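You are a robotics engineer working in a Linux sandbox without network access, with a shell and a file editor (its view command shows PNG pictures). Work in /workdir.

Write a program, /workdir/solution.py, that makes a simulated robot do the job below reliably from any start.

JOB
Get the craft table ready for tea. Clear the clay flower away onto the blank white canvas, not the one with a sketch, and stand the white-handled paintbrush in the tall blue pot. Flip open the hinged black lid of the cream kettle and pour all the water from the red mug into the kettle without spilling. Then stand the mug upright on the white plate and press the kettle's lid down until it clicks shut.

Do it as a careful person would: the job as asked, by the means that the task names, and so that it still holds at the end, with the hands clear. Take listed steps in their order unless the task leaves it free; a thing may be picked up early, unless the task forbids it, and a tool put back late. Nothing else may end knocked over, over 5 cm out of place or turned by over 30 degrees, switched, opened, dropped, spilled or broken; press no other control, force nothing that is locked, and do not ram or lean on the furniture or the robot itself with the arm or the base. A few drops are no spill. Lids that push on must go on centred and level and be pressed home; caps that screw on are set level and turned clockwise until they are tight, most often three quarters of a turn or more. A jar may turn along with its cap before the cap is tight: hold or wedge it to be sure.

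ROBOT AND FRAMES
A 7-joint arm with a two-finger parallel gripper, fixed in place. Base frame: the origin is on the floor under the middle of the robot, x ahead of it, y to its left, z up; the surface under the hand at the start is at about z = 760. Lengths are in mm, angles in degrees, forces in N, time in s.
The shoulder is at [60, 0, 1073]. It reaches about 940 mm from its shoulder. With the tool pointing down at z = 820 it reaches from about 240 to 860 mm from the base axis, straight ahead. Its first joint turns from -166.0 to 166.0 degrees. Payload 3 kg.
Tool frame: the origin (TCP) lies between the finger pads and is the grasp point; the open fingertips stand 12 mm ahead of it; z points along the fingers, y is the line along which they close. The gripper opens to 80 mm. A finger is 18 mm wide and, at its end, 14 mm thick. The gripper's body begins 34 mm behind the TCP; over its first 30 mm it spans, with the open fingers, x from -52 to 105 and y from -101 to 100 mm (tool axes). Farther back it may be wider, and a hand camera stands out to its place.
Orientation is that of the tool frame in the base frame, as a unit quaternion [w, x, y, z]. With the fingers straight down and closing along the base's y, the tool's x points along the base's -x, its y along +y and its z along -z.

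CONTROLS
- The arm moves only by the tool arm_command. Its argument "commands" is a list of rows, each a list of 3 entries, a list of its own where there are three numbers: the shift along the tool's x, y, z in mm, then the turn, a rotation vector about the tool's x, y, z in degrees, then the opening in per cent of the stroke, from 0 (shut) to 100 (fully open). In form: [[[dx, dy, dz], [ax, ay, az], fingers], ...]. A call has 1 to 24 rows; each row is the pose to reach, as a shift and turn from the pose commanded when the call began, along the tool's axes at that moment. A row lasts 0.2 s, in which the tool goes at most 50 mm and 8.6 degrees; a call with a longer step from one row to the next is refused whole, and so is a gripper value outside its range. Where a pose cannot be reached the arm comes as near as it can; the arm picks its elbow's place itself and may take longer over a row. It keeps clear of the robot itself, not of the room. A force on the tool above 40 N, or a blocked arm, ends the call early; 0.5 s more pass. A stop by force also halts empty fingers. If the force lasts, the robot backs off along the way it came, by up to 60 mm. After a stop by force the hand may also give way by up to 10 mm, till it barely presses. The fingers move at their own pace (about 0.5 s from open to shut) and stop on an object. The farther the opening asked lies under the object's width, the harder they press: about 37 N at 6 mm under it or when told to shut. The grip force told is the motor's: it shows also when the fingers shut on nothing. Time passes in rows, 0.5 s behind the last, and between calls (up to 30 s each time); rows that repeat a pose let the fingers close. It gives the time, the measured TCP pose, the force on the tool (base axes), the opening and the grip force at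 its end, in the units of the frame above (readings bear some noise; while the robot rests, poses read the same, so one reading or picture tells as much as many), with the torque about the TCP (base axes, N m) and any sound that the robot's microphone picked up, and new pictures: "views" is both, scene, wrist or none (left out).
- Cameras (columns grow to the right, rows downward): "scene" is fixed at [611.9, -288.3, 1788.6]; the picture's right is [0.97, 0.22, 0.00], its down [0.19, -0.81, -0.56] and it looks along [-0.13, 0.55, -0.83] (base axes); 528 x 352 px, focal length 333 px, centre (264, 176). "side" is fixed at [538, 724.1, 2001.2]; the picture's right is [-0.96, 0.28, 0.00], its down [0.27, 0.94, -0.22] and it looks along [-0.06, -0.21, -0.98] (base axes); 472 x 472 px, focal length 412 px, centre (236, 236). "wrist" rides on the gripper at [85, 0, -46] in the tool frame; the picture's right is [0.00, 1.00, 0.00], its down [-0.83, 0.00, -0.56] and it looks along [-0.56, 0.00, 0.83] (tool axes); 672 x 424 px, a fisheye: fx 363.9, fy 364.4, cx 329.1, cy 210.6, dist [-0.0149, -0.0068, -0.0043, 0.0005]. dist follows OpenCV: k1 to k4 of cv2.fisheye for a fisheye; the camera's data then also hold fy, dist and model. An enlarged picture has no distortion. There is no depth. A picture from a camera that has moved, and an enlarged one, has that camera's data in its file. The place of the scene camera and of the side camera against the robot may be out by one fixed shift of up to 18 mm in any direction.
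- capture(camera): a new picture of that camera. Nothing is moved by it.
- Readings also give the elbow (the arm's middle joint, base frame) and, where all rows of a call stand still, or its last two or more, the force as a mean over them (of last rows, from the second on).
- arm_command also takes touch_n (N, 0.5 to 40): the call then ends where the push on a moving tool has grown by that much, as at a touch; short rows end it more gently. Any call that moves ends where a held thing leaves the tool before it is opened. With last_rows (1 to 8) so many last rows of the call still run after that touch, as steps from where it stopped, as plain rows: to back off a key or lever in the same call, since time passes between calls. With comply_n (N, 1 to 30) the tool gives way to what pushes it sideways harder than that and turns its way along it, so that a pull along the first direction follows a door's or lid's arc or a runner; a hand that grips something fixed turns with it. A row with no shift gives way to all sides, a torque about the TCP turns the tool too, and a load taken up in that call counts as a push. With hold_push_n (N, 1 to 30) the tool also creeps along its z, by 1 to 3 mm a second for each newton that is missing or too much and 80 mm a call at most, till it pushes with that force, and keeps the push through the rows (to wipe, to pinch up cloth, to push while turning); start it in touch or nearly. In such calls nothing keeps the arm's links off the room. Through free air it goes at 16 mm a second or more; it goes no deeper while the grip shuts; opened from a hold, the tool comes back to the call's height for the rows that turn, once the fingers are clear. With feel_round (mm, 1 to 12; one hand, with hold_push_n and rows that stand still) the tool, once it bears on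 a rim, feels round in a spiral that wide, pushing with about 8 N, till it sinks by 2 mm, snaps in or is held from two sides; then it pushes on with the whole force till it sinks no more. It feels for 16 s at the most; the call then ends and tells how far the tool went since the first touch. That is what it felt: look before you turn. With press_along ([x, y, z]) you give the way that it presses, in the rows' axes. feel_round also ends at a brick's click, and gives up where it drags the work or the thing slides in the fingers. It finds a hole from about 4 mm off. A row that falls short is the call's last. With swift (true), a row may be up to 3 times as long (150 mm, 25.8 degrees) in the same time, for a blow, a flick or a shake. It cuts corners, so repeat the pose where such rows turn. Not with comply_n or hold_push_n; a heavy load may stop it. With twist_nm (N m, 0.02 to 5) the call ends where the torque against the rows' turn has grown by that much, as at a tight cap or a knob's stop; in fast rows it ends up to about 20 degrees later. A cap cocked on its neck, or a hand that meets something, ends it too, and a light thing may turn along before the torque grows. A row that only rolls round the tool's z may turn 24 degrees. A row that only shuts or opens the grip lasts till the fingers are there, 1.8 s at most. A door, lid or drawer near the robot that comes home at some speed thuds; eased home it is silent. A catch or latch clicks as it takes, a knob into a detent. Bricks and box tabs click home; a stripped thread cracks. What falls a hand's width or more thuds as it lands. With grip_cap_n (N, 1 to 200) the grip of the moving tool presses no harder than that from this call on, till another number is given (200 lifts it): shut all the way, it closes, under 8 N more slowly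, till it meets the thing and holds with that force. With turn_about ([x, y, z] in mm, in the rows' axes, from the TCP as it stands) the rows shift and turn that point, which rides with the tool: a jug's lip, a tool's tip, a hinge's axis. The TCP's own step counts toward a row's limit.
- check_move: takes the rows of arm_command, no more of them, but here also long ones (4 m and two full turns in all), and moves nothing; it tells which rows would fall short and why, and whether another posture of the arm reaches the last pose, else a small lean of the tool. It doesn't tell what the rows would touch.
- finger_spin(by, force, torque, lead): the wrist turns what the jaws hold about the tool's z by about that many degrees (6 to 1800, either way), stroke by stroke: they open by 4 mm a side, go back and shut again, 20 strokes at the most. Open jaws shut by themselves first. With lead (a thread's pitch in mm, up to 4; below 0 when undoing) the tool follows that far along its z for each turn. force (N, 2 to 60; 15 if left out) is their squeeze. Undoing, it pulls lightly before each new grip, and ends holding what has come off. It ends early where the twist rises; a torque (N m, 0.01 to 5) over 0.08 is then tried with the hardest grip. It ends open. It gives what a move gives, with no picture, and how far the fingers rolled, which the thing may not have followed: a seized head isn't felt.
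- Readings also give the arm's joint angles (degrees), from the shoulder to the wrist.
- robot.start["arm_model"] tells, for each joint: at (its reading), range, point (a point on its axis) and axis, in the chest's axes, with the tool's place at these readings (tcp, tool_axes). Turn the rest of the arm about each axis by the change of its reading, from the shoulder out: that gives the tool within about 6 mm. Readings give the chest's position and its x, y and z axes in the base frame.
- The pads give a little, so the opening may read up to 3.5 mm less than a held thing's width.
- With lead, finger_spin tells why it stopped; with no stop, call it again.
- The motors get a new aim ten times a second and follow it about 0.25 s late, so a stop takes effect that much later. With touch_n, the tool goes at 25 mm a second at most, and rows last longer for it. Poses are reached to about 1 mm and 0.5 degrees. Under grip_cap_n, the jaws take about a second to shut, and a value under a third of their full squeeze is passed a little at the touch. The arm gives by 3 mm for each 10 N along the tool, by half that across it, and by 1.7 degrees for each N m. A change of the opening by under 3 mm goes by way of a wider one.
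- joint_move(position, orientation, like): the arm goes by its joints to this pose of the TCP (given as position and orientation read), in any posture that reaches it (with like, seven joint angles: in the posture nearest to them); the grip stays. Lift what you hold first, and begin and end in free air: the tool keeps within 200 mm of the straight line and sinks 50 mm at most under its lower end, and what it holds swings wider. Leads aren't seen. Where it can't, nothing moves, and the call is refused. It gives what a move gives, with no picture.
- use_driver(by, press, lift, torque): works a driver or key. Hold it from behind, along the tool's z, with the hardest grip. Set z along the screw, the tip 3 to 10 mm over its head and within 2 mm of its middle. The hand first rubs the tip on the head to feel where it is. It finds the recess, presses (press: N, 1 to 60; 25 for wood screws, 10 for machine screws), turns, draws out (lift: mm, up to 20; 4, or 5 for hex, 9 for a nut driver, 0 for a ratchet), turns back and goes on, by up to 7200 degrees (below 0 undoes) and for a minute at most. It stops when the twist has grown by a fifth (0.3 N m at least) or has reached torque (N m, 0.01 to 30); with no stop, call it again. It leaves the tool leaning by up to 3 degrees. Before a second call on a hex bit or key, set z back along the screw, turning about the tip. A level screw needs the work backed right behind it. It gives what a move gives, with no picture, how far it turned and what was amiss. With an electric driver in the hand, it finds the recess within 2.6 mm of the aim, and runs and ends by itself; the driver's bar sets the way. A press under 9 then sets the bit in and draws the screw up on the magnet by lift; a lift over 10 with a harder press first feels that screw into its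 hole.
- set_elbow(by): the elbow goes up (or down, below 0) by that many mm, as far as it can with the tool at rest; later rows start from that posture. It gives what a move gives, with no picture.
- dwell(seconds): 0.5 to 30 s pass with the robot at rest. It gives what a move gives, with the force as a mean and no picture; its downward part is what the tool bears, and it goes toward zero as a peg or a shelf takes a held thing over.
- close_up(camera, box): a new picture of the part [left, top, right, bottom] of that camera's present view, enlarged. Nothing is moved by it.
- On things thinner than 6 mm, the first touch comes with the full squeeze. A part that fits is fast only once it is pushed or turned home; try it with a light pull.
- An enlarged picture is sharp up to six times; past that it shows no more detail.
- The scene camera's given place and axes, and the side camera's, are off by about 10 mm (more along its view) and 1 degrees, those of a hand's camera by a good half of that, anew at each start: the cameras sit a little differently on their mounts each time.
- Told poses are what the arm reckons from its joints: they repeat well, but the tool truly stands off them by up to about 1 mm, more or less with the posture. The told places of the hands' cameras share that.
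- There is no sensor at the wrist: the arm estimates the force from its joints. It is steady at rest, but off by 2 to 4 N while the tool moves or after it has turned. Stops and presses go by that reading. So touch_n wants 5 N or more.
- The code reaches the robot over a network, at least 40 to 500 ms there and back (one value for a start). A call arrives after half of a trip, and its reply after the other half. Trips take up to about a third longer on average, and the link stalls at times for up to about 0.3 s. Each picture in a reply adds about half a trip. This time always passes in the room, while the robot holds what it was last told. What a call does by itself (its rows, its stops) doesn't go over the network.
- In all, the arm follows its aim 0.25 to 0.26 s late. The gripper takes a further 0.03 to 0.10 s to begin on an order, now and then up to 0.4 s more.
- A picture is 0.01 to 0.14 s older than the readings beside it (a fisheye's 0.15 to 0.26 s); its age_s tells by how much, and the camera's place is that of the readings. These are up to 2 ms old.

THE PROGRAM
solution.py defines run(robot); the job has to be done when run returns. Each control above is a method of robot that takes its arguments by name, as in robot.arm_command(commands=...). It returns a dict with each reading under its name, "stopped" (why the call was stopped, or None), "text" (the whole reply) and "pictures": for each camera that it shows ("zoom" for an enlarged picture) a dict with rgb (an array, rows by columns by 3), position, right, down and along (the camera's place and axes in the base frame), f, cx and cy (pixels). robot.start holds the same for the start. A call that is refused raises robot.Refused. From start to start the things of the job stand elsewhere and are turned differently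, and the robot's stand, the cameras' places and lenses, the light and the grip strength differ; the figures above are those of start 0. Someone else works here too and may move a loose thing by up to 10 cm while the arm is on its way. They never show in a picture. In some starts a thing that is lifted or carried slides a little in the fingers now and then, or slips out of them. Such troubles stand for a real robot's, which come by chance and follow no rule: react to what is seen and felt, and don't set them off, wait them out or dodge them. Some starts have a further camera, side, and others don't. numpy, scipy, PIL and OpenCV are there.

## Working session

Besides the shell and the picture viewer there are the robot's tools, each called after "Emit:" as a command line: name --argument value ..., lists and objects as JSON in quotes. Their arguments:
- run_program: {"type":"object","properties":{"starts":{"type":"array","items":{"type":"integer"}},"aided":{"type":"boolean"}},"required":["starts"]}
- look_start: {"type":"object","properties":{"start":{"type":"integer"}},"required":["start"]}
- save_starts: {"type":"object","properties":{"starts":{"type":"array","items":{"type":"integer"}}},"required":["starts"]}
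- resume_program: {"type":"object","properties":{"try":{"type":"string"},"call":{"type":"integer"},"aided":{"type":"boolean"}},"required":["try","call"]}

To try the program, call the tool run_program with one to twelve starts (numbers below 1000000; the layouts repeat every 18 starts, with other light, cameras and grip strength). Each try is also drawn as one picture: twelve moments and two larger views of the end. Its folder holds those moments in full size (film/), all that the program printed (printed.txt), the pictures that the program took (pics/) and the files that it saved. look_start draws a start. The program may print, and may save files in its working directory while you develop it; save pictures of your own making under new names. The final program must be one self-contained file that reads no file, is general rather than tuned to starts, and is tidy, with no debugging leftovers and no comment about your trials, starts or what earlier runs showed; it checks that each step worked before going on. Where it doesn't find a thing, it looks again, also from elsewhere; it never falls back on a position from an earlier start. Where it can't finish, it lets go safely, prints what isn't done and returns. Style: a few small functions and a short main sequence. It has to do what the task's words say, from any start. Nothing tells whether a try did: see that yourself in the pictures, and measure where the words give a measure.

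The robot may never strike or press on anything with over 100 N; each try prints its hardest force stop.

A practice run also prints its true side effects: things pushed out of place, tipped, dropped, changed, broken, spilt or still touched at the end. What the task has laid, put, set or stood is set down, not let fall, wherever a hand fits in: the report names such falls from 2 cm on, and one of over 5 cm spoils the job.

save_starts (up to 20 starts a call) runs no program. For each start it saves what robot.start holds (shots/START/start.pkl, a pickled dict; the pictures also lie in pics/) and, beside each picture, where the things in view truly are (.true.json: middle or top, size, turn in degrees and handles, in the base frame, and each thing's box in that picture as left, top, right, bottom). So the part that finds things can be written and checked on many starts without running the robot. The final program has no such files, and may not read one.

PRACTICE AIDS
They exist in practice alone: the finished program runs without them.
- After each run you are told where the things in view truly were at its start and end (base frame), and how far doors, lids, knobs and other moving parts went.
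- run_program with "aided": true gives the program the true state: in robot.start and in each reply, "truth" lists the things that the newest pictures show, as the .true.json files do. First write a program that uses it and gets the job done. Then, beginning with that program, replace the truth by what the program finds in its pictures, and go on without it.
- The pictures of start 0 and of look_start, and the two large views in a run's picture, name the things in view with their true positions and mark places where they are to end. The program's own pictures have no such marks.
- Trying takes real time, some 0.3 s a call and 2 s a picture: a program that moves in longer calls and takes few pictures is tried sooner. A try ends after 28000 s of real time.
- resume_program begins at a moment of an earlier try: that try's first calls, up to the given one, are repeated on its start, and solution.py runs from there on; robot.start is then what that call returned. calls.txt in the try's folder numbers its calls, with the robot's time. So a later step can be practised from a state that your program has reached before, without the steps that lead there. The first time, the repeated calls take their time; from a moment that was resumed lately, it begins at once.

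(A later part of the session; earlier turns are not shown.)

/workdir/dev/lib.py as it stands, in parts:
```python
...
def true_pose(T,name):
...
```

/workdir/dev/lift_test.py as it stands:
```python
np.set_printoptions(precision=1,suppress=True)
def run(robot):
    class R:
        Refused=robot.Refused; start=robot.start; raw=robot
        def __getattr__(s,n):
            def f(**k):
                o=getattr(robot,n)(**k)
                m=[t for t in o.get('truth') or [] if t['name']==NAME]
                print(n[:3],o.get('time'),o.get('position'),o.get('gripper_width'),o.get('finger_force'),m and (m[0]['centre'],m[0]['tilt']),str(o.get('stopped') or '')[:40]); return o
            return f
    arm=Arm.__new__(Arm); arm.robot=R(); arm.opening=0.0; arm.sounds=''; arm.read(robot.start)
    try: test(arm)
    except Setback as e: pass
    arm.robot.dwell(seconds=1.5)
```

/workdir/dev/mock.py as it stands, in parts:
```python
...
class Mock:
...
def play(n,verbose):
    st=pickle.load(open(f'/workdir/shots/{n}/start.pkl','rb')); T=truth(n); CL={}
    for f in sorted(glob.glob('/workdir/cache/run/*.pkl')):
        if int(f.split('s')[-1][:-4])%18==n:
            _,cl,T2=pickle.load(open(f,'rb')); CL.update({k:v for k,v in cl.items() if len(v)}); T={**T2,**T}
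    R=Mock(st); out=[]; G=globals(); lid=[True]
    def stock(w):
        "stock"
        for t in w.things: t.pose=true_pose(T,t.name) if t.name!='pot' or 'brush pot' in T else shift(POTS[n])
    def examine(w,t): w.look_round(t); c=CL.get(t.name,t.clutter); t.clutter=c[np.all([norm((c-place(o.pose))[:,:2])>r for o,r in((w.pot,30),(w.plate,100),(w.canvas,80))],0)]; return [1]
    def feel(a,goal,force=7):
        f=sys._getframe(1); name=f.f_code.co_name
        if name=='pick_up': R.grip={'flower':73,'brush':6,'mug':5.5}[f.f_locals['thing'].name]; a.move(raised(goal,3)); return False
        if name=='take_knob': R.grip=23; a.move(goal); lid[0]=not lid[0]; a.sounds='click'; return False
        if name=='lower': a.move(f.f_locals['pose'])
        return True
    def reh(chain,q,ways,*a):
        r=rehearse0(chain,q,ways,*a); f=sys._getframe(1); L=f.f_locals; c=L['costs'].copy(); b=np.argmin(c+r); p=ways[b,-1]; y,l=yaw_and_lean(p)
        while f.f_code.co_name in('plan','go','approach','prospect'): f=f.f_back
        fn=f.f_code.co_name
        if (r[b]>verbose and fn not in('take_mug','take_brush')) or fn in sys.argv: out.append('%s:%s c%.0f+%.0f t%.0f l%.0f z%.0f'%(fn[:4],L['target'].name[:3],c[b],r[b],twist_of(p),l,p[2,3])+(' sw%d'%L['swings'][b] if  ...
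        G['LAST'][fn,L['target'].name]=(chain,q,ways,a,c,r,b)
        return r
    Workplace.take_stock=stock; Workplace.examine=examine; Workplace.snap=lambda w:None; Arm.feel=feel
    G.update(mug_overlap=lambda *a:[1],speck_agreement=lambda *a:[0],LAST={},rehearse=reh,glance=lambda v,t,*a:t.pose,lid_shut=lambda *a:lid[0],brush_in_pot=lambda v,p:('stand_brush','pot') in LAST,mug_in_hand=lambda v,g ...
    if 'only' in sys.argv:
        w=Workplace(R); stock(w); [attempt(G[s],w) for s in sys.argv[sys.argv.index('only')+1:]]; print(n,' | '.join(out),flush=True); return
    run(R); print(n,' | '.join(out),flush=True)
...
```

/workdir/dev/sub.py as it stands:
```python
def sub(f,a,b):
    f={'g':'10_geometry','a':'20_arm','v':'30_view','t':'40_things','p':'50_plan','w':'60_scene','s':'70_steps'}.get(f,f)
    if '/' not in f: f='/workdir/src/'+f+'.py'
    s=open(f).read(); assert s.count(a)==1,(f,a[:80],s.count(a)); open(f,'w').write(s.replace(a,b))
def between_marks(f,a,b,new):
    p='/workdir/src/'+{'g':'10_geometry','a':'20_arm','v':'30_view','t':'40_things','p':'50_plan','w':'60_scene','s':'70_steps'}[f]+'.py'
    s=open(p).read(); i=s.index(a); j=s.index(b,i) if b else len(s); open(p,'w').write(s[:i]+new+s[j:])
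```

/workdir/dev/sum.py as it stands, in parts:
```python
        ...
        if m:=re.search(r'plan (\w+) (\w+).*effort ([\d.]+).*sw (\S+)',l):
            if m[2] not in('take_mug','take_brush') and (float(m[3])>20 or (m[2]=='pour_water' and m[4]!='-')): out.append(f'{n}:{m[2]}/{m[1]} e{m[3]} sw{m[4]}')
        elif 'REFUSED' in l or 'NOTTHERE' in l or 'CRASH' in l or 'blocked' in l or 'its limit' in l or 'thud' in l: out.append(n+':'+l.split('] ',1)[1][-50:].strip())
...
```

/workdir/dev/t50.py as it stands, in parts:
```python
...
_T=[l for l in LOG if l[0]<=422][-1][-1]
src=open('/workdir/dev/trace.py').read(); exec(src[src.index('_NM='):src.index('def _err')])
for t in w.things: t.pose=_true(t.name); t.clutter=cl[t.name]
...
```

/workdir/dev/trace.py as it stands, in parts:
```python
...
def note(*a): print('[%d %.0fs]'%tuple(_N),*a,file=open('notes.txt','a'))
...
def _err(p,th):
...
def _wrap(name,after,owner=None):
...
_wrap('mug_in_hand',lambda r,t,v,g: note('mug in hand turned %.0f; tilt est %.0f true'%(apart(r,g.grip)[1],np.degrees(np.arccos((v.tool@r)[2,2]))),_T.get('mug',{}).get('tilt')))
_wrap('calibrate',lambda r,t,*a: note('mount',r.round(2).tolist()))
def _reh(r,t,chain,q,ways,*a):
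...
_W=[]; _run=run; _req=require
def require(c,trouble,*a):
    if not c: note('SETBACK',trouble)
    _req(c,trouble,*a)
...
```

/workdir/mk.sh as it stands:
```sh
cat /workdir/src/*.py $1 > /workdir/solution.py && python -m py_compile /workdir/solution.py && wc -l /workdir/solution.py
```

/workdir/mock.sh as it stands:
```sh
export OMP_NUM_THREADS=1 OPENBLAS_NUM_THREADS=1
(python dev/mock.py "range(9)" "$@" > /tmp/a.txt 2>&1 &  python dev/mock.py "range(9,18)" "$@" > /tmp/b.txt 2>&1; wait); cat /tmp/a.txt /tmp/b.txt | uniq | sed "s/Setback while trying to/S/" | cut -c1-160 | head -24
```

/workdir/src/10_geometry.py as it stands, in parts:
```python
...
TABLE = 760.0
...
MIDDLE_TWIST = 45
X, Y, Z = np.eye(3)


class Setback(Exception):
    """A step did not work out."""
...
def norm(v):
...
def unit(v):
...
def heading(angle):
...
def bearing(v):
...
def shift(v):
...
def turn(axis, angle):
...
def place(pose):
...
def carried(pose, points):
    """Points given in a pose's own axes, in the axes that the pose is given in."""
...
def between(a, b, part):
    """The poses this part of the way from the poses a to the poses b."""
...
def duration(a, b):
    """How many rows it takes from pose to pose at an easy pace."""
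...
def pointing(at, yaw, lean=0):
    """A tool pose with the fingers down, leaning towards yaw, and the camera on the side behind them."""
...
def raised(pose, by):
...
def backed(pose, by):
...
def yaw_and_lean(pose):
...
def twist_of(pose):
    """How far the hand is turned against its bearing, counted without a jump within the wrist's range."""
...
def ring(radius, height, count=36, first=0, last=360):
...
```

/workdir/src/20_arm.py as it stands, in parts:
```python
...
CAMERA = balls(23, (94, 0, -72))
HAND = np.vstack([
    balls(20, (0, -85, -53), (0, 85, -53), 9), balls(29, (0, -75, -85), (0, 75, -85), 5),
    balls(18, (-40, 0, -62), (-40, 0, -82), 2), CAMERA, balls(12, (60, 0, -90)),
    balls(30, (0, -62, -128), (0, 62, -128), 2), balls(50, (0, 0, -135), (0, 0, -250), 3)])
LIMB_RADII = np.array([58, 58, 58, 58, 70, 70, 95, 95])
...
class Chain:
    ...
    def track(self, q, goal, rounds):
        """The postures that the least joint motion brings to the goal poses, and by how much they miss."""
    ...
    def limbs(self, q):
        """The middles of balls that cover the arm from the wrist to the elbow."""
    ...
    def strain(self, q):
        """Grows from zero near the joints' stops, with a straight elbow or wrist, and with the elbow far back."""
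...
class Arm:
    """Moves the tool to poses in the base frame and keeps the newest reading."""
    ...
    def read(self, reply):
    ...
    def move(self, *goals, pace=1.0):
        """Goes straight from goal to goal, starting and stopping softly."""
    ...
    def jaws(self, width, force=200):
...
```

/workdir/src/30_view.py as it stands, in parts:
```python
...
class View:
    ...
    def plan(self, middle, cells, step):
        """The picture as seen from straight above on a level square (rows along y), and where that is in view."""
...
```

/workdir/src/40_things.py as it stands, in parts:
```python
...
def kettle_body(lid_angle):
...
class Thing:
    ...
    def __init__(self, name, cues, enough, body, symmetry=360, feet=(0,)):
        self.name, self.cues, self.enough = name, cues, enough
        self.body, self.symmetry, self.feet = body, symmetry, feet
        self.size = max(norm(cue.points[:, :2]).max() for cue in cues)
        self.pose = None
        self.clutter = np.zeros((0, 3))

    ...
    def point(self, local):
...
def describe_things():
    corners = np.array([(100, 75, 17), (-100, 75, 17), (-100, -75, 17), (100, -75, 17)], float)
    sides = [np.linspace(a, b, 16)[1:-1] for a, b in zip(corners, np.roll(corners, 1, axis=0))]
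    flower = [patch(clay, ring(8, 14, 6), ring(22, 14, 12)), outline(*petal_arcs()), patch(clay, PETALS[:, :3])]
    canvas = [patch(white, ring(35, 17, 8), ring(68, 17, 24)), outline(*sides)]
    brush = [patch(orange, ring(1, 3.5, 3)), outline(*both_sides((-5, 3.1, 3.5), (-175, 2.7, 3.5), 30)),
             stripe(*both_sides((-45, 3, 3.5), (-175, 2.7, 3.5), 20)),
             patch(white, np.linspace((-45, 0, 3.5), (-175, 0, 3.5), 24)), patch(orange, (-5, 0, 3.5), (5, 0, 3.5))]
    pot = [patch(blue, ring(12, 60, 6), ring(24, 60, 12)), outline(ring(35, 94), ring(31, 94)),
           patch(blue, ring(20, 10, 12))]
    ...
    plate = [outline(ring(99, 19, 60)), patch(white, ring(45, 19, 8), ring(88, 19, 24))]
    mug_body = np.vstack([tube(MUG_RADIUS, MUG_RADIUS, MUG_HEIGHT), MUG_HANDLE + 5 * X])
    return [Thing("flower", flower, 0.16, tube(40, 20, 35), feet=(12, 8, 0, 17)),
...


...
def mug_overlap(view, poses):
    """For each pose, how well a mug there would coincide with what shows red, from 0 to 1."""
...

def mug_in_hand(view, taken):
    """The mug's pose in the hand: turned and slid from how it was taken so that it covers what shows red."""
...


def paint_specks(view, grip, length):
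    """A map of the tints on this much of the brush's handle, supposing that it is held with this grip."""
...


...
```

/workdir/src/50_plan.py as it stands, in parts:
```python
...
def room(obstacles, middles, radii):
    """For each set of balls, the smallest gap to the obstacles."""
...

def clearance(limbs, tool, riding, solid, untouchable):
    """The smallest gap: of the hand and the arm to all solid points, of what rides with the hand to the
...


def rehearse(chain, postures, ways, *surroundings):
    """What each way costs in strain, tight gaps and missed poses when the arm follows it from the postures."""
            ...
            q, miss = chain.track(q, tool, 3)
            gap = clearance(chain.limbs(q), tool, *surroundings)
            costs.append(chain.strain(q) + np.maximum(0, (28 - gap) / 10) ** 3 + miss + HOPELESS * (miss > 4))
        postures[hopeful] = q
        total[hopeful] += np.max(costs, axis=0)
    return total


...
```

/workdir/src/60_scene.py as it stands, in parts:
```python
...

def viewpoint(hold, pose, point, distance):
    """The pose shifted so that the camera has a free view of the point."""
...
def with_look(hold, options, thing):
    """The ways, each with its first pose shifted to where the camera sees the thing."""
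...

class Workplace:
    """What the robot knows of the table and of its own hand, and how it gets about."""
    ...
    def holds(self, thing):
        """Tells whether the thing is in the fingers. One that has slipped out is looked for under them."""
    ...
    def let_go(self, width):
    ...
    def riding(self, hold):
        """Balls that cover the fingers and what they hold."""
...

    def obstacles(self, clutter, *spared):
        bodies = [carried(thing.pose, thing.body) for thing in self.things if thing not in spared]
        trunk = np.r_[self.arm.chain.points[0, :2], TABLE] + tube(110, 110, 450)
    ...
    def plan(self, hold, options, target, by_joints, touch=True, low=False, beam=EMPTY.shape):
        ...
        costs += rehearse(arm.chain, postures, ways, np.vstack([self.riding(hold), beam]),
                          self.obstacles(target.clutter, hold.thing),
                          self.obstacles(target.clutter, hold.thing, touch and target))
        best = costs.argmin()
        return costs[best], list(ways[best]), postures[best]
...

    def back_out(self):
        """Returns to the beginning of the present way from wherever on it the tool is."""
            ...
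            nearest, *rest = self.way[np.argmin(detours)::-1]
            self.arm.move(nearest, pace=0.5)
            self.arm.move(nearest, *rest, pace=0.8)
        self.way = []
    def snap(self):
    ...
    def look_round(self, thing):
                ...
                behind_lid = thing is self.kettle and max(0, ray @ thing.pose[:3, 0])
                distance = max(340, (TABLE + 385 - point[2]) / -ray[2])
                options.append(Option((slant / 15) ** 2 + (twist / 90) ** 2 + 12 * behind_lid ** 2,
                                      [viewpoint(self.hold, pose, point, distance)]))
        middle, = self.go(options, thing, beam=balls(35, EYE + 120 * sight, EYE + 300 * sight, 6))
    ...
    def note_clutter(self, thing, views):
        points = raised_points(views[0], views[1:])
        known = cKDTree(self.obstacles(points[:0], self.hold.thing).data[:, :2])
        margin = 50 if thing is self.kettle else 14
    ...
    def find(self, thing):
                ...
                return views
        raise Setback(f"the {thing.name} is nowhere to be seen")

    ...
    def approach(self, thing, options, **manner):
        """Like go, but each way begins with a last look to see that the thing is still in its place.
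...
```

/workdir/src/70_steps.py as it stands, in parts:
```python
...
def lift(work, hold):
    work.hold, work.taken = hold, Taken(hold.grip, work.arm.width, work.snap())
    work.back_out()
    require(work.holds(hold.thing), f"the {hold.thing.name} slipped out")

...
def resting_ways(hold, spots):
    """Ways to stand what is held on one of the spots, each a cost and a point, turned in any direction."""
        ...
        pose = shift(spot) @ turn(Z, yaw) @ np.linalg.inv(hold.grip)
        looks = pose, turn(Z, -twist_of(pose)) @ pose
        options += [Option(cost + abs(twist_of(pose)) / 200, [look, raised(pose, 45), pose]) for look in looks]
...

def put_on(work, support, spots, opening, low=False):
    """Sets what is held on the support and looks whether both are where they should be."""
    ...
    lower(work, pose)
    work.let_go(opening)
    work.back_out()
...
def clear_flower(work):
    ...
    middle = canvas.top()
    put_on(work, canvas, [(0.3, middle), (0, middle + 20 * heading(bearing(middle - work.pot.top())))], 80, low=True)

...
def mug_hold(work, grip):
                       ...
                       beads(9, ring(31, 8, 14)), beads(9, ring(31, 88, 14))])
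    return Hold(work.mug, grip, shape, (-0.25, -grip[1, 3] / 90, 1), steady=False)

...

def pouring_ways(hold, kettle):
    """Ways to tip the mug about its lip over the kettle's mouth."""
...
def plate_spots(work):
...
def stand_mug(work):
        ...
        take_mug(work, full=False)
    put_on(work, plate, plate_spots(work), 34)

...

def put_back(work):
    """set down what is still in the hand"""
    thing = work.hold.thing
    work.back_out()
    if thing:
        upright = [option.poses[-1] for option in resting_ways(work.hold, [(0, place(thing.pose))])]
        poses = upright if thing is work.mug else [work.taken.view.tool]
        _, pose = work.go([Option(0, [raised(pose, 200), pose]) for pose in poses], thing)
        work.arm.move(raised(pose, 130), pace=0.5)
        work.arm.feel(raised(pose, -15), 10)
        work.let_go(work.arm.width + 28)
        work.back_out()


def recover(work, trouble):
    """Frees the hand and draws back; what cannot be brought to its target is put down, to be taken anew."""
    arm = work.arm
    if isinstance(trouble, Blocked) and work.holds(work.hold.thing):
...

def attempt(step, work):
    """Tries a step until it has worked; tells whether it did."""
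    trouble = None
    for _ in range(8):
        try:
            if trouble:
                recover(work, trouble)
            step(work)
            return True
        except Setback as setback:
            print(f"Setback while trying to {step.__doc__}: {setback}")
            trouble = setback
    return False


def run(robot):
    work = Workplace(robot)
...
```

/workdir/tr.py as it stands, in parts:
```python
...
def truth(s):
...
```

```bash
cd /workdir; cp -r src /tmp/src_bak_rim; python - <<'E'
exec(open('dev/sub.py').read())
# planner
between_marks('p','def clearance(','def rehearse(','''def crowding(limbs, tool, riding, known, solid, untouchable):
    """Grows as gaps close: of the hand and the arm to all solid points, of what rides with the hand to the
    untouchable ones, of the hand to the table, and of the hand's camera and its load to the arm."""
    hand, load = carried(tool, HAND[:, :3]), carried(tool, riding[:, :3])
    jutting = np.vstack([CAMERA, riding])
    to_arm = norm(carried(tool, jutting[:, :3])[:, :, None] - limbs[:, None, 2:]).min(axis=2) - jutting[:, 3] - 65
    gaps = [room(solid, hand, HAND[:, 3]), room(solid, limbs, LIMB_RADII), room(untouchable, load, riding[:, 3]),
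            (hand[..., 2] - HAND[:, 3]).min(axis=1) - TABLE - 8, to_arm.min(axis=1)]
    return sum(np.maximum(0, (28 - gap) / 10) ** 3 for gap in gaps) + HOPELESS * (room(known, hand, HAND[:, 3]) < 0)


''')
sub('p','''            gap = clearance(chain.limbs(q), tool, *surroundings)
            costs.append(chain.strain(q) + np.maximum(0, (28 - gap) / 10) ** 3 + miss + HOPELESS * (miss > 4))
''','''            costs.append(chain.strain(q) + crowding(chain.limbs(q), tool, *surroundings) + miss + HOPELESS * (miss > 4))
''')
sub('w','''    def obstacles(self, clutter, *spared):
        bodies''','''    def obstacles(self, *spared, clutter=NO_POINTS):
        bodies''')
sub('w','''                          self.obstacles(target.clutter, hold.thing),
                          self.obstacles(target.clutter, hold.thing, touch and target))
''','''                          self.obstacles(hold.thing), self.obstacles(hold.thing, clutter=target.clutter),
                          self.obstacles(hold.thing, touch and target, clutter=target.clutter))
''')
sub('w','self.obstacles(points[:0], self.hold.thing)','self.obstacles(self.hold.thing)')
sub('g','X, Y, Z = np.eye(3)\n','X, Y, Z = np.eye(3)\nNO_POINTS = np.zeros((0, 3))\n')
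sub('t','self.clutter = np.zeros((0, 3))','self.clutter = NO_POINTS')
sub('t','MUG_HEIGHT), MUG_HANDLE + 5 * X])','MUG_HEIGHT), ring(14, 0), MUG_HANDLE + 5 * X])')
sub('g','''def require(''','''class Lost(Setback):
    """A thing was not found anywhere."""


def require(''')
sub('w','raise Setback(f"the {thing.name} is nowhere','raise Lost(f"the {thing.name} is nowhere')
between_marks('t','def mug_in_hand(','def paint_specks(','''def best_mug_grip(view, grips):
    return grips[np.argmax(mug_overlap(view, view.tool @ grips))]


def mug_in_hand(view, taken):
    """The mug's pose in the hand: turned and slid from how it was taken so that it covers what shows red."""
    return best_mug_grip(view, [turn(Y, angle) @ taken.grip @ shift(-slide * Z)
                                for angle in range(-60, 41, 2) for slide in range(-3, 16, 3)])


''')
sub('w','''    def back_out(self):''','''    def back_out(self, pace=0.8):''')
sub('w','''            self.arm.move(nearest, pace=0.5)
            self.arm.move(nearest, *rest, pace=0.8)''','''            self.arm.move(nearest, pace=0.6 * pace)
            self.arm.move(nearest, *rest, pace=pace)''')
sub('s','''    work.back_out()
    require(work.holds(hold.thing)''','''    work.back_out(pace=0.35)
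    require(work.holds(hold.thing)''')
between_marks('s','    return Hold(work.mug, grip, shape,','def pouring_ways(','''    return Hold(work.mug, grip, shape, (-0.25, -np.copysign(0.58, grip[1, 0]), 1), steady=False)


def body_grip(yaw, lean, ahead=0):
    """The tool's pose in the mug's axes, with the fingers on both sides of the body or this far ahead of that."""
    return pointing(ahead * heading(yaw) + (MUG_HEIGHT - 31 + 0.63 * lean) * Z, yaw, lean)


def mug_ways(work, full):
    """Ways to slide the fingers onto the mug, clear of its handle, so that it can be emptied and stood on the plate."""
    options = []
    for side, lean in itertools.product((-1, 1), (22, 30)):
        hold = mug_hold(work, np.linalg.inv(body_grip(side * 160, lean)))
        prospect = work.prospect(hold, work.plate, resting_ways(hold, plate_spots(work)))
        if full:
            prospect += work.prospect(hold, work.kettle, pouring_ways(hold, work.kettle), touch=False)
        for yaw, sense, cost in ((172, 1, 0), (160, 1, 0), (145, -1, 0), (132, -1, 1), (48, 1, 6), (36, 1, 7)):
            beside, grip = (work.mug.pose @ body_grip(side * yaw, lean, sense * ahead) for ahead in (-38, 5))
            poses = [grip, backed(raised(grip, 30), 20), raised(beside, 42), beside, grip]
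            options.append(Option(prospect + cost + ((twist_of(grip) - 30) / 130) ** 6, poses))
    return options


def take_mug(work, full):
    """The mug is nearly as wide as the fingers open, but centres itself as they slide on from the side."""
    arm, mug = work.arm, work.mug
    arm.jaws(80)
    _, above, beside, pose = work.approach(mug, mug_ways(work, full))
    arm.move(above, pace=0.5)
    require(not arm.feel(beside) and not arm.feel(pose, 9), "a finger caught on the mug")
    arm.jaws(0)
    require(arm.width > 2 * MUG_RADIUS - 4, "the fingers missed the mug")
    centred = np.linalg.inv(arm.pose) @ shift((place(arm.pose) - place(mug.pose)) * (1, 1, 0)) @ mug.pose
    grip = best_mug_grip(work.snap(), [centred @ turn(Z, spin) for spin in range(-24, 25, 2)])
    work.way = [raised(arm.pose, 140), arm.pose]
    lift(work, mug_hold(work, centred)._replace(grip=grip, steady=full))


''')
sub('s','put_on(work, plate, plate_spots(work), 34)','put_on(work, plate, plate_spots(work))')
sub('s','def put_on(work, support, spots, opening, low=False):','def put_on(work, support, spots, low=False):')
sub('s','work.let_go(opening)','work.let_go(80)')
sub('s','work.pot.top())))], 80, low=True)','work.pot.top())))], low=True)')
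between_marks('s','def put_back(','def recover(','''def put_back(work):
    """set down what is still in the hand"""
    arm, thing = work.arm, work.hold.thing
    work.back_out()
    if thing:
        taken_at = work.taken.view.tool
        upright = [option.poses[-1] for option in resting_ways(work.hold, [(0, place(thing.pose))])]
        _, pose = work.go([Option(duration(pose, taken_at) / 10, [raised(pose, 200), pose])
                           for pose in (upright if thing is work.mug else [taken_at])], thing)
        arm.move(raised(pose, 130), pace=0.5)
        arm.feel(raised(pose, -15), 10)
        require(thing is work.brush or arm.pose[2, 3] < pose[2, 3] + 16, "something is in the way", Blocked)
        work.let_go(arm.width + 28)
        work.back_out()


''')
between_marks('s','def attempt(','def run(','''def attempt(step, work):
    """Tries a step until it has worked; tells whether it did."""
    troubles = []
    while len(troubles) < 8 and sum(isinstance(trouble, Lost) for trouble in troubles) < 2:
        try:
            if troubles:
                recover(work, troubles[-1])
            step(work)
            return True
        except (Setback, ValueError, cv2.error) as trouble:
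            print(f"Setback while trying to {step.__doc__}: {trouble}")
            troubles.append(trouble)
    return False


''')
sub('dev/mock.py',"        if name=='take_knob'","        if name=='take_mug': R.grip=79; a.move(goal); return False\n        if name=='put_back': a.move(f.f_locals['pose'])\n        if name=='take_knob'")
sub('dev/mock.py',"G.update(mug_overlap=","G.update(best_mug_grip=lambda v,g:g[len(g)//2],mug_overlap=")
sub('dev/mock.py',"np.sign(-L['hold'].grip[1,3])","yaw_and_lean(np.linalg.inv(L['hold'].grip))[0]")
E
sh mk.sh; head -5 dev/lib2.py; time sh mock.sh 8
```

```text
1390 /workdir/solution.py
exec(open('/workdir/dev/lib.py').read())
def load2(d):
    L,m,c,st,cl=pickle.load(open(d+'/log.pkl','rb'))
    return [(n,f,name,View(p,t,r,m,c),T) for n,f,name,p,t,r,T in L],st,cl
def draw(v,pts,im,c):
0 
1 
S stand the mug on the white plate: the arm fell short
2 mug_:pla c0+33 t23 l22 z844 sw35 | mug_:pla c3+84 t9 l30 z849 sw70 | put_:pla c0+81 t10 l30 z849 sw35
3 
4 pour:ket c4+19 t-59 l-84 z1122 s-47
5 
6 
7 pour:ket c4+24 t-100 l-84 z1122 s-48
8 pour:ket c1+847 t-33 l-92 z1039 s-36
9 
10 pick:bru c11+9 t126 l-10 z781 sw-70 | mug_:ket c4+25 t11 l-92 z1124 | mug_:ket c5+9 t102 l-84 z1122 sw35
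11 mug_:pla c2+13 t-27 l22 z844 sw35 | mug_:ket c4+16 t-51 l-92 z1124 | mug_:pla c2+8 t-42 l30 z849 | mug_:pla c2+187 t-22 l22 z844 sw35 | mug_:ket c4+16 t-51 l
12 
13 pour:ket c1+849 t-20 l-92 z1039 s-199
14 
15 
16 
17 
real	5m29.231s
user	10m41.964s
sys	0m5.947s
```

```bash
cd /workdir; export OMP_NUM_THREADS=1 OPENBLAS_NUM_THREADS=1; sed -i "s/fn not in('take_mug','take_brush')/fn not in('mug_ways','take_brush')/" dev/mock.py; sed -i "s/not in('take_mug','take_brush')/not in('mug_ways','take_brush')/" dev/sum.py; (python dev/mock.py "[2,8]" 8 mug_ways take_mug pour_water put_on only open_lid pour_water stand_mug > /tmp/a.txt 2>&1 & python dev/mock.py "[11,13]" 8 mug_ways take_mug pour_water put_on only open_lid pour_water stand_mug > /tmp/b.txt 2>&1; wait); cat /tmp/a.txt /tmp/b.txt; python - <<'E'
import sys; sys.argv=['x']
exec(open('/workdir/dev/mock.py').read())
for n in range(18):
    T=truth(n); print(n,*['%s(%.0f,%.0f|%.0f)'%(k[:3],*place(true_pose(T,k))[:2],bearing(true_pose(T,k)[:3,0])) for k in('mug','kettle','plate')])
E
```

```text
Setback while trying to stand the mug on the white plate: the arm fell short
Setback while trying to stand the mug on the white plate: the arm fell short
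Setback while trying to stand the mug on the white plate: the arm fell short
Setback while trying to stand the mug on the white plate: the arm fell short
Setback while trying to stand the mug on the white plate: the arm fell short
2 mug_:pla c0+33 t23 l22 z844 sw35 | mug_:ket c4+0 t125 l-92 z1124 | mug_:pla c3+84 t9 l30 z849 sw70 | mug_:ket c4+0 t125 l-84 z1122 | mug_:pla c0+2 t28 l22 z844 sw35 | mug_:ket c5+0 t-37 l-92 z1124 sw-35 | mug_:pla c0+4 t28 l30 z849 sw35 | mug_:ket c5+0 t-26 l-84 z1122 sw-35 | take:mug c9+5 t43 l30 z843 | pour:ket c4+1 t-26 l-84 z1122 s-188 | put_:pla c1+5 t40 l30 z849 sw35 | put_:pla c0+81 t10 l30 z849 sw35
8 mug_:pla c2+0 t6 l22 z844 sw35 | mug_:ket c4+0 t148 l-92 z1124 | mug_:pla c0+2 t6 l30 z849 sw35 | mug_:ket c4+0 t138 l-84 z1122 | mug_:pla c2+0 t-4 l22 z844 sw35 | mug_:ket c5+1 t-23 l-92 z1124 sw-35 | mug_:pla c0+0 t11 l30 z849 sw35 | mug_:ket c4+1 t128 l-84 z1122 | take:mug c18+20 t-131 l22 z838 sw35 | pour:ket c1+847 t-33 l-92 z1039 s-36 | pour:ket c4+0 t148 l-92 z1124 s-36 | put_:pla c2+0 t10 l22 z844 sw35
11 mug_:pla c2+13 t-27 l22 z844 sw35 | mug_:ket c4+16 t-51 l-92 z1124 | mug_:pla c2+8 t-42 l30 z849 | mug_:ket c4+7 t-61 l-84 z1122 | mug_:pla c2+187 t-22 l22 z844 sw35 | mug_:ket c4+16 t-51 l-92 z1124 | mug_:pla c2+309 t22 l30 z849 sw35 | mug_:ket c4+7 t-61 l-84 z1122 | take:mug c30+6 t187 l30 z843 | pour:ket c4+7 t-61 l-84 z1122 s-48 | put_:pla c3+18 t-35 l30 z849 sw35
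13 mug_:pla c2+0 t56 l22 z844 | mug_:ket c4+0 t32 l-92 z1124 | mug_:pla c0+0 t41 l30 z849 | mug_:ket c4+0 t31 l-84 z1122 | mug_:pla c0+0 t1 l22 z844 | mug_:ket c5+2 t32 l-92 z1124 sw35 | mug_:pla c0+0 t1 l30 z849 | mug_:ket c6+5 t21 l-84 z1122 sw70 | take:mug c11+7 t-125 l22 z838 sw70 | pour:ket c1+849 t-20 l-92 z1039 s-199 | pour:ket c5+2 t32 l-92 z1124 sw35 s-199 | put_:pla c0+0 t1 l22 z844
0 mug(318,125|-143) ket(417,350|0) pla(398,770|-22)
1 mug(335,264|-64) ket(367,450|-0) pla(400,754|47)
2 mug(485,200|-106) ket(395,415|-87) pla(474,725|-63)
3 mug(350,75|-113) ket(426,412|44) pla(424,736|-151)
4 mug(376,113|-161) ket(327,362|109) pla(407,656|-165)
5 mug(397,85|-173) ket(346,425|12) pla(320,779|-46)
6 mug(347,65|172) ket(367,450|0) pla(316,755|14)
7 mug(470,71|152) ket(277,305|-175) pla(430,612|-108)
8 mug(301,171|-66) ket(408,383|-68) pla(472,786|-169)
9 mug(501,112|-79) ket(379,367|-81) pla(412,729|73)
10 mug(447,-35|33) ket(319,183|-39) pla(305,569|171)
11 mug(291,259|-83) ket(328,562|176) pla(432,807|-34)
12 mug(382,172|-18) ket(310,410|-167) pla(436,716|-79)
13 mug(307,146|100) ket(374,426|171) pla(317,821|92)
14 mug(465,94|114) ket(326,360|-92) pla(338,775|47)
15 mug(457,129|-63) ket(383,437|-11) pla(349,790|133)
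16 mug(518,138|178) ket(366,316|-176) pla(440,737|143)
17 mug(452,-188|-142) ket(547,-38|-51) pla(759,151|-103)
```

```bash
cd /workdir; export OMP_NUM_THREADS=1 OPENBLAS_NUM_THREADS=1; cat > dev/t51.py <<'E'
# which mug grips are reachable, by yaw and lean
import sys; A=sys.argv[:]; sys.argv=['x']
exec(open('/workdir/dev/mock.py').read())
def setup(n):
    st=pickle.load(open(f'/workdir/shots/{n}/start.pkl','rb')); T=truth(n); R=Mock(st); w=Workplace(R)
    for t in w.things: t.pose=true_pose(T,t.name) if t.name!='pot' or 'brush pot' in T else shift(POTS[n])
    w.kettle.body=kettle_body(82); return w
if A[0].endswith('t51.py'):
  for n in eval(A[1]):
    w=setup(n); Y=[(36,1),(48,1),(132,-1),(145,-1),(160,1),(172,1)]; Y=Y+[(-a,b) for a,b in Y[::-1]]; YS=Y; Y=np.eye(3)[1]
    print(n,'twist',*['%4.0f'%twist_of(w.mug.pose@body_grip(y,22)) for y,s in YS])
    for lean in (0,8,15,22,30):
        row=[]
        for yaw,sense in YS:
            beside, grip = (w.mug.pose @ body_grip(yaw, lean, sense * ahead) for ahead in (-38, 5))
            row.append(w.plan(EMPTY,with_look(EMPTY,[Option(0,[grip, backed(raised(grip, 30), 20), raised(beside, 42), beside, grip])],w.mug),w.mug,True)[0])
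        h=mug_hold(w,np.linalg.inv(body_grip(160,lean)))
        print('  l%2d  '%lean,*['%4.0f'%c for c in row],' pour %.0f'%w.prospect(h,w.kettle,pouring_ways(h,w.kettle),touch=False))
E
python dev/t51.py "[8,13,11,2,0]"
```

```text
8 twist  -60  -48   36   49   64   76   92  104  119  132  216 -132
  l 0     55   61   47   46   56   50   46   45   46   52  216  224  pour 10
  l 8    493  668  490  453   46   33   26   25   26   28   38   40  pour 5
  l15    567  936  735  541   49   25   16   15   16   16   38   15  pour 5
  l22    637  685  831  838  509   19   10    8   11   10  432   20  pour 5
  l30    793  847 1634 1000  450   15    6    5    7    7  460  452  pour 5
13 twist  111  123  207  220 -125 -113  -97  -85  -70  -57   27   39
  l 0     49   49  511  528   56   57   58   59   61   60  545  531  pour 10
  l 8     26   25  407  389   84   33   42   53  478  506  677  575  pour 5
  l15     15   14   93  101   19   18   26   44  516  912  672  687  pour 5
  l22      8    7   15   21    8   10   14   30  544  957 1176  842  pour 7
  l30      5    4    6  439    6    7  422   15  473  830 1515 1585  pour 10
11 twist  -89  -77    7   20   35   47   63   75   90  103  187  199
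  l 0     38   39   38   38   40   39   39   39   37   38   37   37  pour 54
  l 8     22   23   32   29   30   26   24   23   22   22   19   19  pour 52
  l15     13   15  751  475   37   21   15   13   13   13   10   10  pour 54
  l22      8   10  815  934  870   35   10    8    9    8    5    5  pour 20
  l30      8    6 1594 1595 1103  893    8    5    6    6    3    3  pour 11
2 twist  -92  -80    4   17   32   44   60   72   87  100  184  196
  l 0     35   41   34   34   34   34   34   34   34   34   34   34  pour 9
  l 8     34   25   20   20   19   19   19   18   19   19   18   18  pour 5
  l15    423   43   20   18   14   11   10   10   11   11   10   10  pour 5
  l22    437  457   40   19   10    7    5    5    7    7    5    5  pour 5
  l30    480  446  449   24    6    3    3    3    5    5    3    3  pour 5
0 twist -128 -116  -32  -19   -4    8   24   36   51   64  148  160
  l 0    371   58   59   59  540  557  548  538   51   50   51   52  pour 10
  l 8     79   32  520  769  797  802  825  540  472   45   24   23  pour 5
  l15    466   30  812  733 1168 1180  673  678  563  456   13   12  pour 4
  l22    494  451  772 1209 1303 1326 1179  844  792  462    6    6  pour 4
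  l30    484  485 1308 1527 1522 1527 1460 1571  969  461    3    3  pour 4
```

```bash
cd /workdir; export OMP_NUM_THREADS=1 OPENBLAS_NUM_THREADS=1; cat > dev/t52.py <<'E'
exec(open('/workdir/dev/t51.py').read())
for n in eval(A[1]):
    w=setup(n); w.prospect=lambda *a,**k:0; p=w.mug.pose; row=[]
    for d in range(0,360,30):
        w.mug.pose=p@turn(Z,d)
        row.append(w.plan(EMPTY,with_look(EMPTY,mug_ways(w,False),w.mug),w.mug,True)[0])
    print('%2d'%n,*['%4.0f'%c for c in row],flush=True)
E
time (python dev/t52.py "range(9)" > /tmp/a.txt & python dev/t52.py "range(9,18)" > /tmp/b.txt; wait); cat /tmp/a.txt /tmp/b.txt; python - <<'E'
import sys; sys.argv=['x']
exec(open('/workdir/dev/mock.py').read())
for f in sorted(glob.glob('/workdir/cache/run/*.pkl')):
    n=int(f.split('s')[-1][:-4])%18; _,cl,T=pickle.load(open(f,'rb')); c=cl.get('mug',np.zeros((0,3)))
    if n==8 and len(c):
        d=c-place(true_pose(truth(n),'mug')); k=norm(d[:,:2])<170; print(f[-12:],k.sum(),d[k][::max(1,k.sum()//6)].round().tolist())
E
```

```text
 0    9   11    6    3    3    3    5    9   10   10   11   10
 1    3    3    3    6   10    9    9   10    9    9    7    4
 2    3    3    3    3    4    5    9    9    7    7    8    4
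 3    9    4    3    3    4    6    9    9   10   11    9   10
 4    9    8    4    3    3    3    4   11    9    9   11    9
 5    9    8    4    3    3    3    4    6    9    6    6    9
 6   10    9   11    6    3    3    3    5    8    9    9   11
 7    9    9    5    3    3    3    3    4    6    9    9    9
 8    5    3    3    4    7    9    9   10   11    9   10   10
 9    3    3    3    4    6    8    7    7    8    7    3    3
10    7    9    9    9    9    8    4    3    3    3    3    4
11    5    3    3    3    4    6    9    7    7    9    9    8
12    3    3    5    9    8    8    9    9    8    4    3    3
13    9   10   11   10    9   11    7    4    3    3    5    9
14    6    6    9    7    3    3    3    3    3    5    8    9
15    3    3    3    5    8    7    5    5    9    7    3    3
16    9    5    3    3    3    3    3    5    8    9    9    9
17    3    3    3    3    4    9    9    9    9    9    7    3
un/010s8.pkl 16 [[-121.0, -111.0, 44.0], [-121.0, -111.0, 56.0], [-121.0, 63.0, 176.0], [-115.0, -111.0, 50.0], [-115.0, -105.0, 62.0], [-109.0, -105.0, 56.0], [-109.0, 69.0, 176.0], [-103.0, 69.0, 176.0]]
n/011s26.pkl 16 [[-115.0, -105.0, 62.0], [-115.0, -99.0, 74.0], [-115.0, -93.0, 86.0], [-109.0, -99.0, 68.0], [-109.0, -93.0, 80.0], [-109.0, -87.0, 86.0], [5.0, -111.0, 230.0], [11.0, -111.0, 230.0]]
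real	0m16.329s
user	0m31.741s
sys	0m0.056s
```

```bash
cd /workdir; export OMP_NUM_THREADS=1 OPENBLAS_NUM_THREADS=1; python - <<'E'
exec(open('dev/sub.py').read())
sub('s','looks = pose, turn(Z, -twist_of(pose)) @ pose','looks = pose, turn(Z, bearing(spot) - bearing(pose[:3, :3] @ hold.sight)) @ pose')
sub('s','(48, 1, 6), (36, 1, 7)','(48, 1, 4), (36, 1, 5)')
E
sh mk.sh; cat > dev/t53.py <<'E'
import sys; A=sys.argv[:]; sys.argv=['x','put_on','take_mug','only','open_lid','pour_water','stand_mug']
exec(open('/workdir/dev/mock.py').read())
import traceback
np.set_printoptions(precision=0,suppress=True)
mv=Arm.move; H=[]
def move(a,*g,**k):
    try: mv(a,*g,**k); H.append((place(a.pose),a.joints))
    except Blocked:
        print([f.name for f in traceback.extract_stack()][-5:],*H[-4:],'goal',[place(x) for x in g],'at',place(a.pose),a.joints,sep='\n'); raise SystemExit
Arm.move=move
play(int(A[1]),8)
E
python dev/t53.py 2
```

```text
1390 /workdir/solution.py
['stand_mug', 'put_on', 'approach', 'close_in', 'move']
(array([ 374.,  401., 1121.]), array([  6.,  42.,  53.,  75.,  11., 128.,  49.]))
(array([ 345.,  391., 1174.]), array([ -1., -44.,  51., 138.,  26.,  47.,  15.]))
(array([ 345.,  391., 1210.]), array([ 60., -27.,  -1., 134., -24.,  52.,  51.]))
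(array([617., 666., 957.]), array([ 51.,  76., -25.,  21.,  51.,  68., -61.]))
goal
[array([474., 725., 894.])]
at
[632. 299. 761.]
[ 16.  99. -17.   6.  57. 118.   4.]
```

```bash
cd /workdir; export OMP_NUM_THREADS=1 OPENBLAS_NUM_THREADS=1; python - <<'E'
exec(open('dev/sub.py').read())
between_marks('w','def viewpoint(','class Workplace','''def viewpoint(hold, pose, point, distance, height):
    """The pose shifted so that the camera has a free view of the point, from at least this distance and height."""
    ray = pose[:3, :3] @ unit(np.array(hold.sight))
    eye = point - ray * max(distance, (TABLE + height - point[2]) / max(-ray[2], 0.4))
    return shift(eye - carried(pose, EYE[None])[0]) @ pose


def with_look(hold, options, thing):
    """The ways, each with its first pose shifted to where the camera sees the thing."""
    radius = norm(thing.body[:, :2] - thing.body[:, :2].mean(axis=0)).max()
    distance, height = (280, 280) if hold.thing else (170 + radius, 0)
    return [Option(cost, [viewpoint(hold, first, thing.top(), distance, height), *rest])
            for cost, (first, *rest) in options]


''')
sub('w','''                distance = max(340, (TABLE + 385 - point[2]) / -ray[2])
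''','')
sub('w','[viewpoint(self.hold, pose, point, distance)]','[viewpoint(self.hold, pose, point, 340, 385)]')
sub('s','''        looks = pose, turn(Z, bearing(spot) - bearing(pose[:3, :3] @ hold.sight)) @ pose
        options += [Option(cost + abs(twist_of(pose)) / 200, [look, raised(pose, 45), pose]) for look in looks]
''','''        for spin in (0, -twist_of(pose), bearing(spot) - bearing(pose[:3, :3] @ hold.sight)):
            options.append(Option(cost + abs(twist_of(pose)) / 200, [turn(Z, spin) @ pose, raised(pose, 45), pose]))
''')
E
sh mk.sh; grep -ln "cache/run" dev/*.py; ls cache/run | wc -l; cat $(grep -ln "dump.*cache/run\|cache/run.*wb" dev/*.py | head -1)
```

```text
1393 /workdir/solution.py
dev/cache.py
dev/mock.py
dev/t24.py
25
# splits logs into per-thing caches: cache/<thing>/<run>_<call>.pkl
exec(open('/workdir/dev/lib2.py').read())
for d in sys.argv[1:]:
    L,m,c,st,cl=pickle.load(open(d+'/log.pkl','rb'))[:5]; i=0; r=d.split('/')[-1].replace('_start','s')
    os.makedirs('cache/run',exist_ok=True); pickle.dump((st,cl,L[10][-1]),open(f'cache/run/{r}.pkl','wb'))
    while i<len(L):
        k={'look_round':4,'survey':11}.get(L[i][1],1); g=L[i:i+k]; i+=k
        if len(g)<k: break
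        name=g[0][2] if g[0][1] in('look_round','approach') else g[0][1]; os.makedirs('cache/'+name,exist_ok=True)
        pickle.dump(([x[3:6] for x in g],m,c,g[-1][-1]),open(f'cache/{name}/{r}_{g[-1][0]}.pkl','wb'))
```

```bash
cd /workdir; python - <<'E'
exec(open('dev/sub.py').read())
sub('dev/mock.py',"CL.update({k:v for k,v in cl.items() if len(v)})","CL.update({k:v[cKDTree(v).query_ball_point(v,32,return_length=True)>(v[:,2]-TABLE)/12] for k,v in cl.items() if len(v)})")
E
time sh mock.sh 8
```

```text
0 
1 
2 
3 
4 pour:ket c4+19 t-59 l-84 z1122 s-47
5 
6 
7 pour:ket c4+24 t-100 l-84 z1122 s-48
8 
9 
10 pick:bru c10+9 t126 l-10 z781 sw-70
11 pour:ket c4+10 t-61 l-84 z1122 s-160
12 
13 pour:ket c1+849 t-20 l-92 z1039 s-199
14 
15 
16 
17 
real	6m58.745s
user	13m30.245s
sys	0m11.389s
```

```bash
cd /workdir; export OMP_NUM_THREADS=1 OPENBLAS_NUM_THREADS=1; cat > dev/t54.py <<'E'
# parts of the cost of the chosen pouring way
import sys; A=sys.argv[:]; sys.argv=['x','take_mug','pour_water','only','open_lid','pour_water']
exec(open('/workdir/dev/mock.py').read())
np.set_printoptions(precision=0,suppress=True)
for n in eval(A[1]):
    play(n,8); chain,q,ways,(riding,known,solid,unt),c,r,b=LAST['pour_water','kettle']; q=q[[b]]; w=ways[b]
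    for k,(a,e) in enumerate(zip(w,w[1:])):
        rows=[]
        for part in np.linspace(0,1,int(duration(a,e))+2)[1:]:
            t=between(a,e,part)[None]; q,m=chain.track(q,t,3); L=chain.limbs(q)
            rows.append((chain.strain(q)[0]+crowding(L,t,riding,known,solid,unt)[0],chain.strain(q)[0],room(solid,carried(t,HAND[:,:3]),HAND[:,3])[0],room(solid,L,LIMB_RADII)[0],room(unt,carried(t,riding[:,:3]),riding[:,3])[0],*q[0]))
        x=np.array(max(rows))
        if x[0]>3: print(' leg',k,'cost,strain,hand,limbs,load',x[:5],'q',x[5:])
E
(python dev/t54.py "[4,11]" > /tmp/a.txt 2>&1 & python dev/t54.py "[7,13]" > /tmp/b.txt 2>&1; wait); cat /tmp/a.txt /tmp/b.txt
```

```text
4 take:mug c9+3 t134 l30 z843 | pour:ket c4+19 t-59 l-84 z1122 s-47
 leg 5 cost,strain,hand,limbs,load [ 4.  4. inf inf inf] q [-27. -69.  73. 114.  43.  74.  46.]
 leg 6 cost,strain,hand,limbs,load [ 5.  5. inf inf inf] q [-13. -73.  58. 134.  38.  75.  36.]
 leg 7 cost,strain,hand,limbs,load [ 5.  5. inf inf inf] q [-14. -71.  58. 133.  39.  77.  36.]
11 take:mug c20+5 t75 l30 z843 sw-35 | pour:ket c4+10 t-61 l-84 z1122 s-160
 leg 11 cost,strain,hand,limbs,load [ 7.  0.  9. inf inf] q [-110.  -50.  141.   66.   89.  141.   55.]
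7 take:mug c16+3 t95 l30 z843 | pour:ket c4+24 t-100 l-84 z1122 s-48
 leg 5 cost,strain,hand,limbs,load [ 4.  4. inf inf inf] q [-41. -68.  74. 106.  35.  91.  76.]
 leg 6 cost,strain,hand,limbs,load [ 6.  6. inf inf inf] q [-19. -75.  59. 125.  29.  97.  72.]
 leg 7 cost,strain,hand,limbs,load [ 6.  6. inf inf inf] q [-18. -74.  58. 126.  32.  97.  72.]
13 take:mug c11+7 t-125 l22 z838 sw70 | pour:ket c1+849 t-20 l-92 z1039 s-199 | pour:ket c5+2 t32 l-92 z1124 sw35 s-199
```

```bash
cd /workdir; python - <<'E'
exec(open('dev/sub.py').read())
sub('dev/trace.py',"_wrap('calibrate'","_wrap('lift',lambda r,t,w,h: h.thing is w.mug and note('mug grip',_err(w.arm.pose@h.grip,w.mug)))\n_wrap('calibrate'")
E
sh mk.sh dev/trace.py
```

```text
1477 /workdir/solution.py
```

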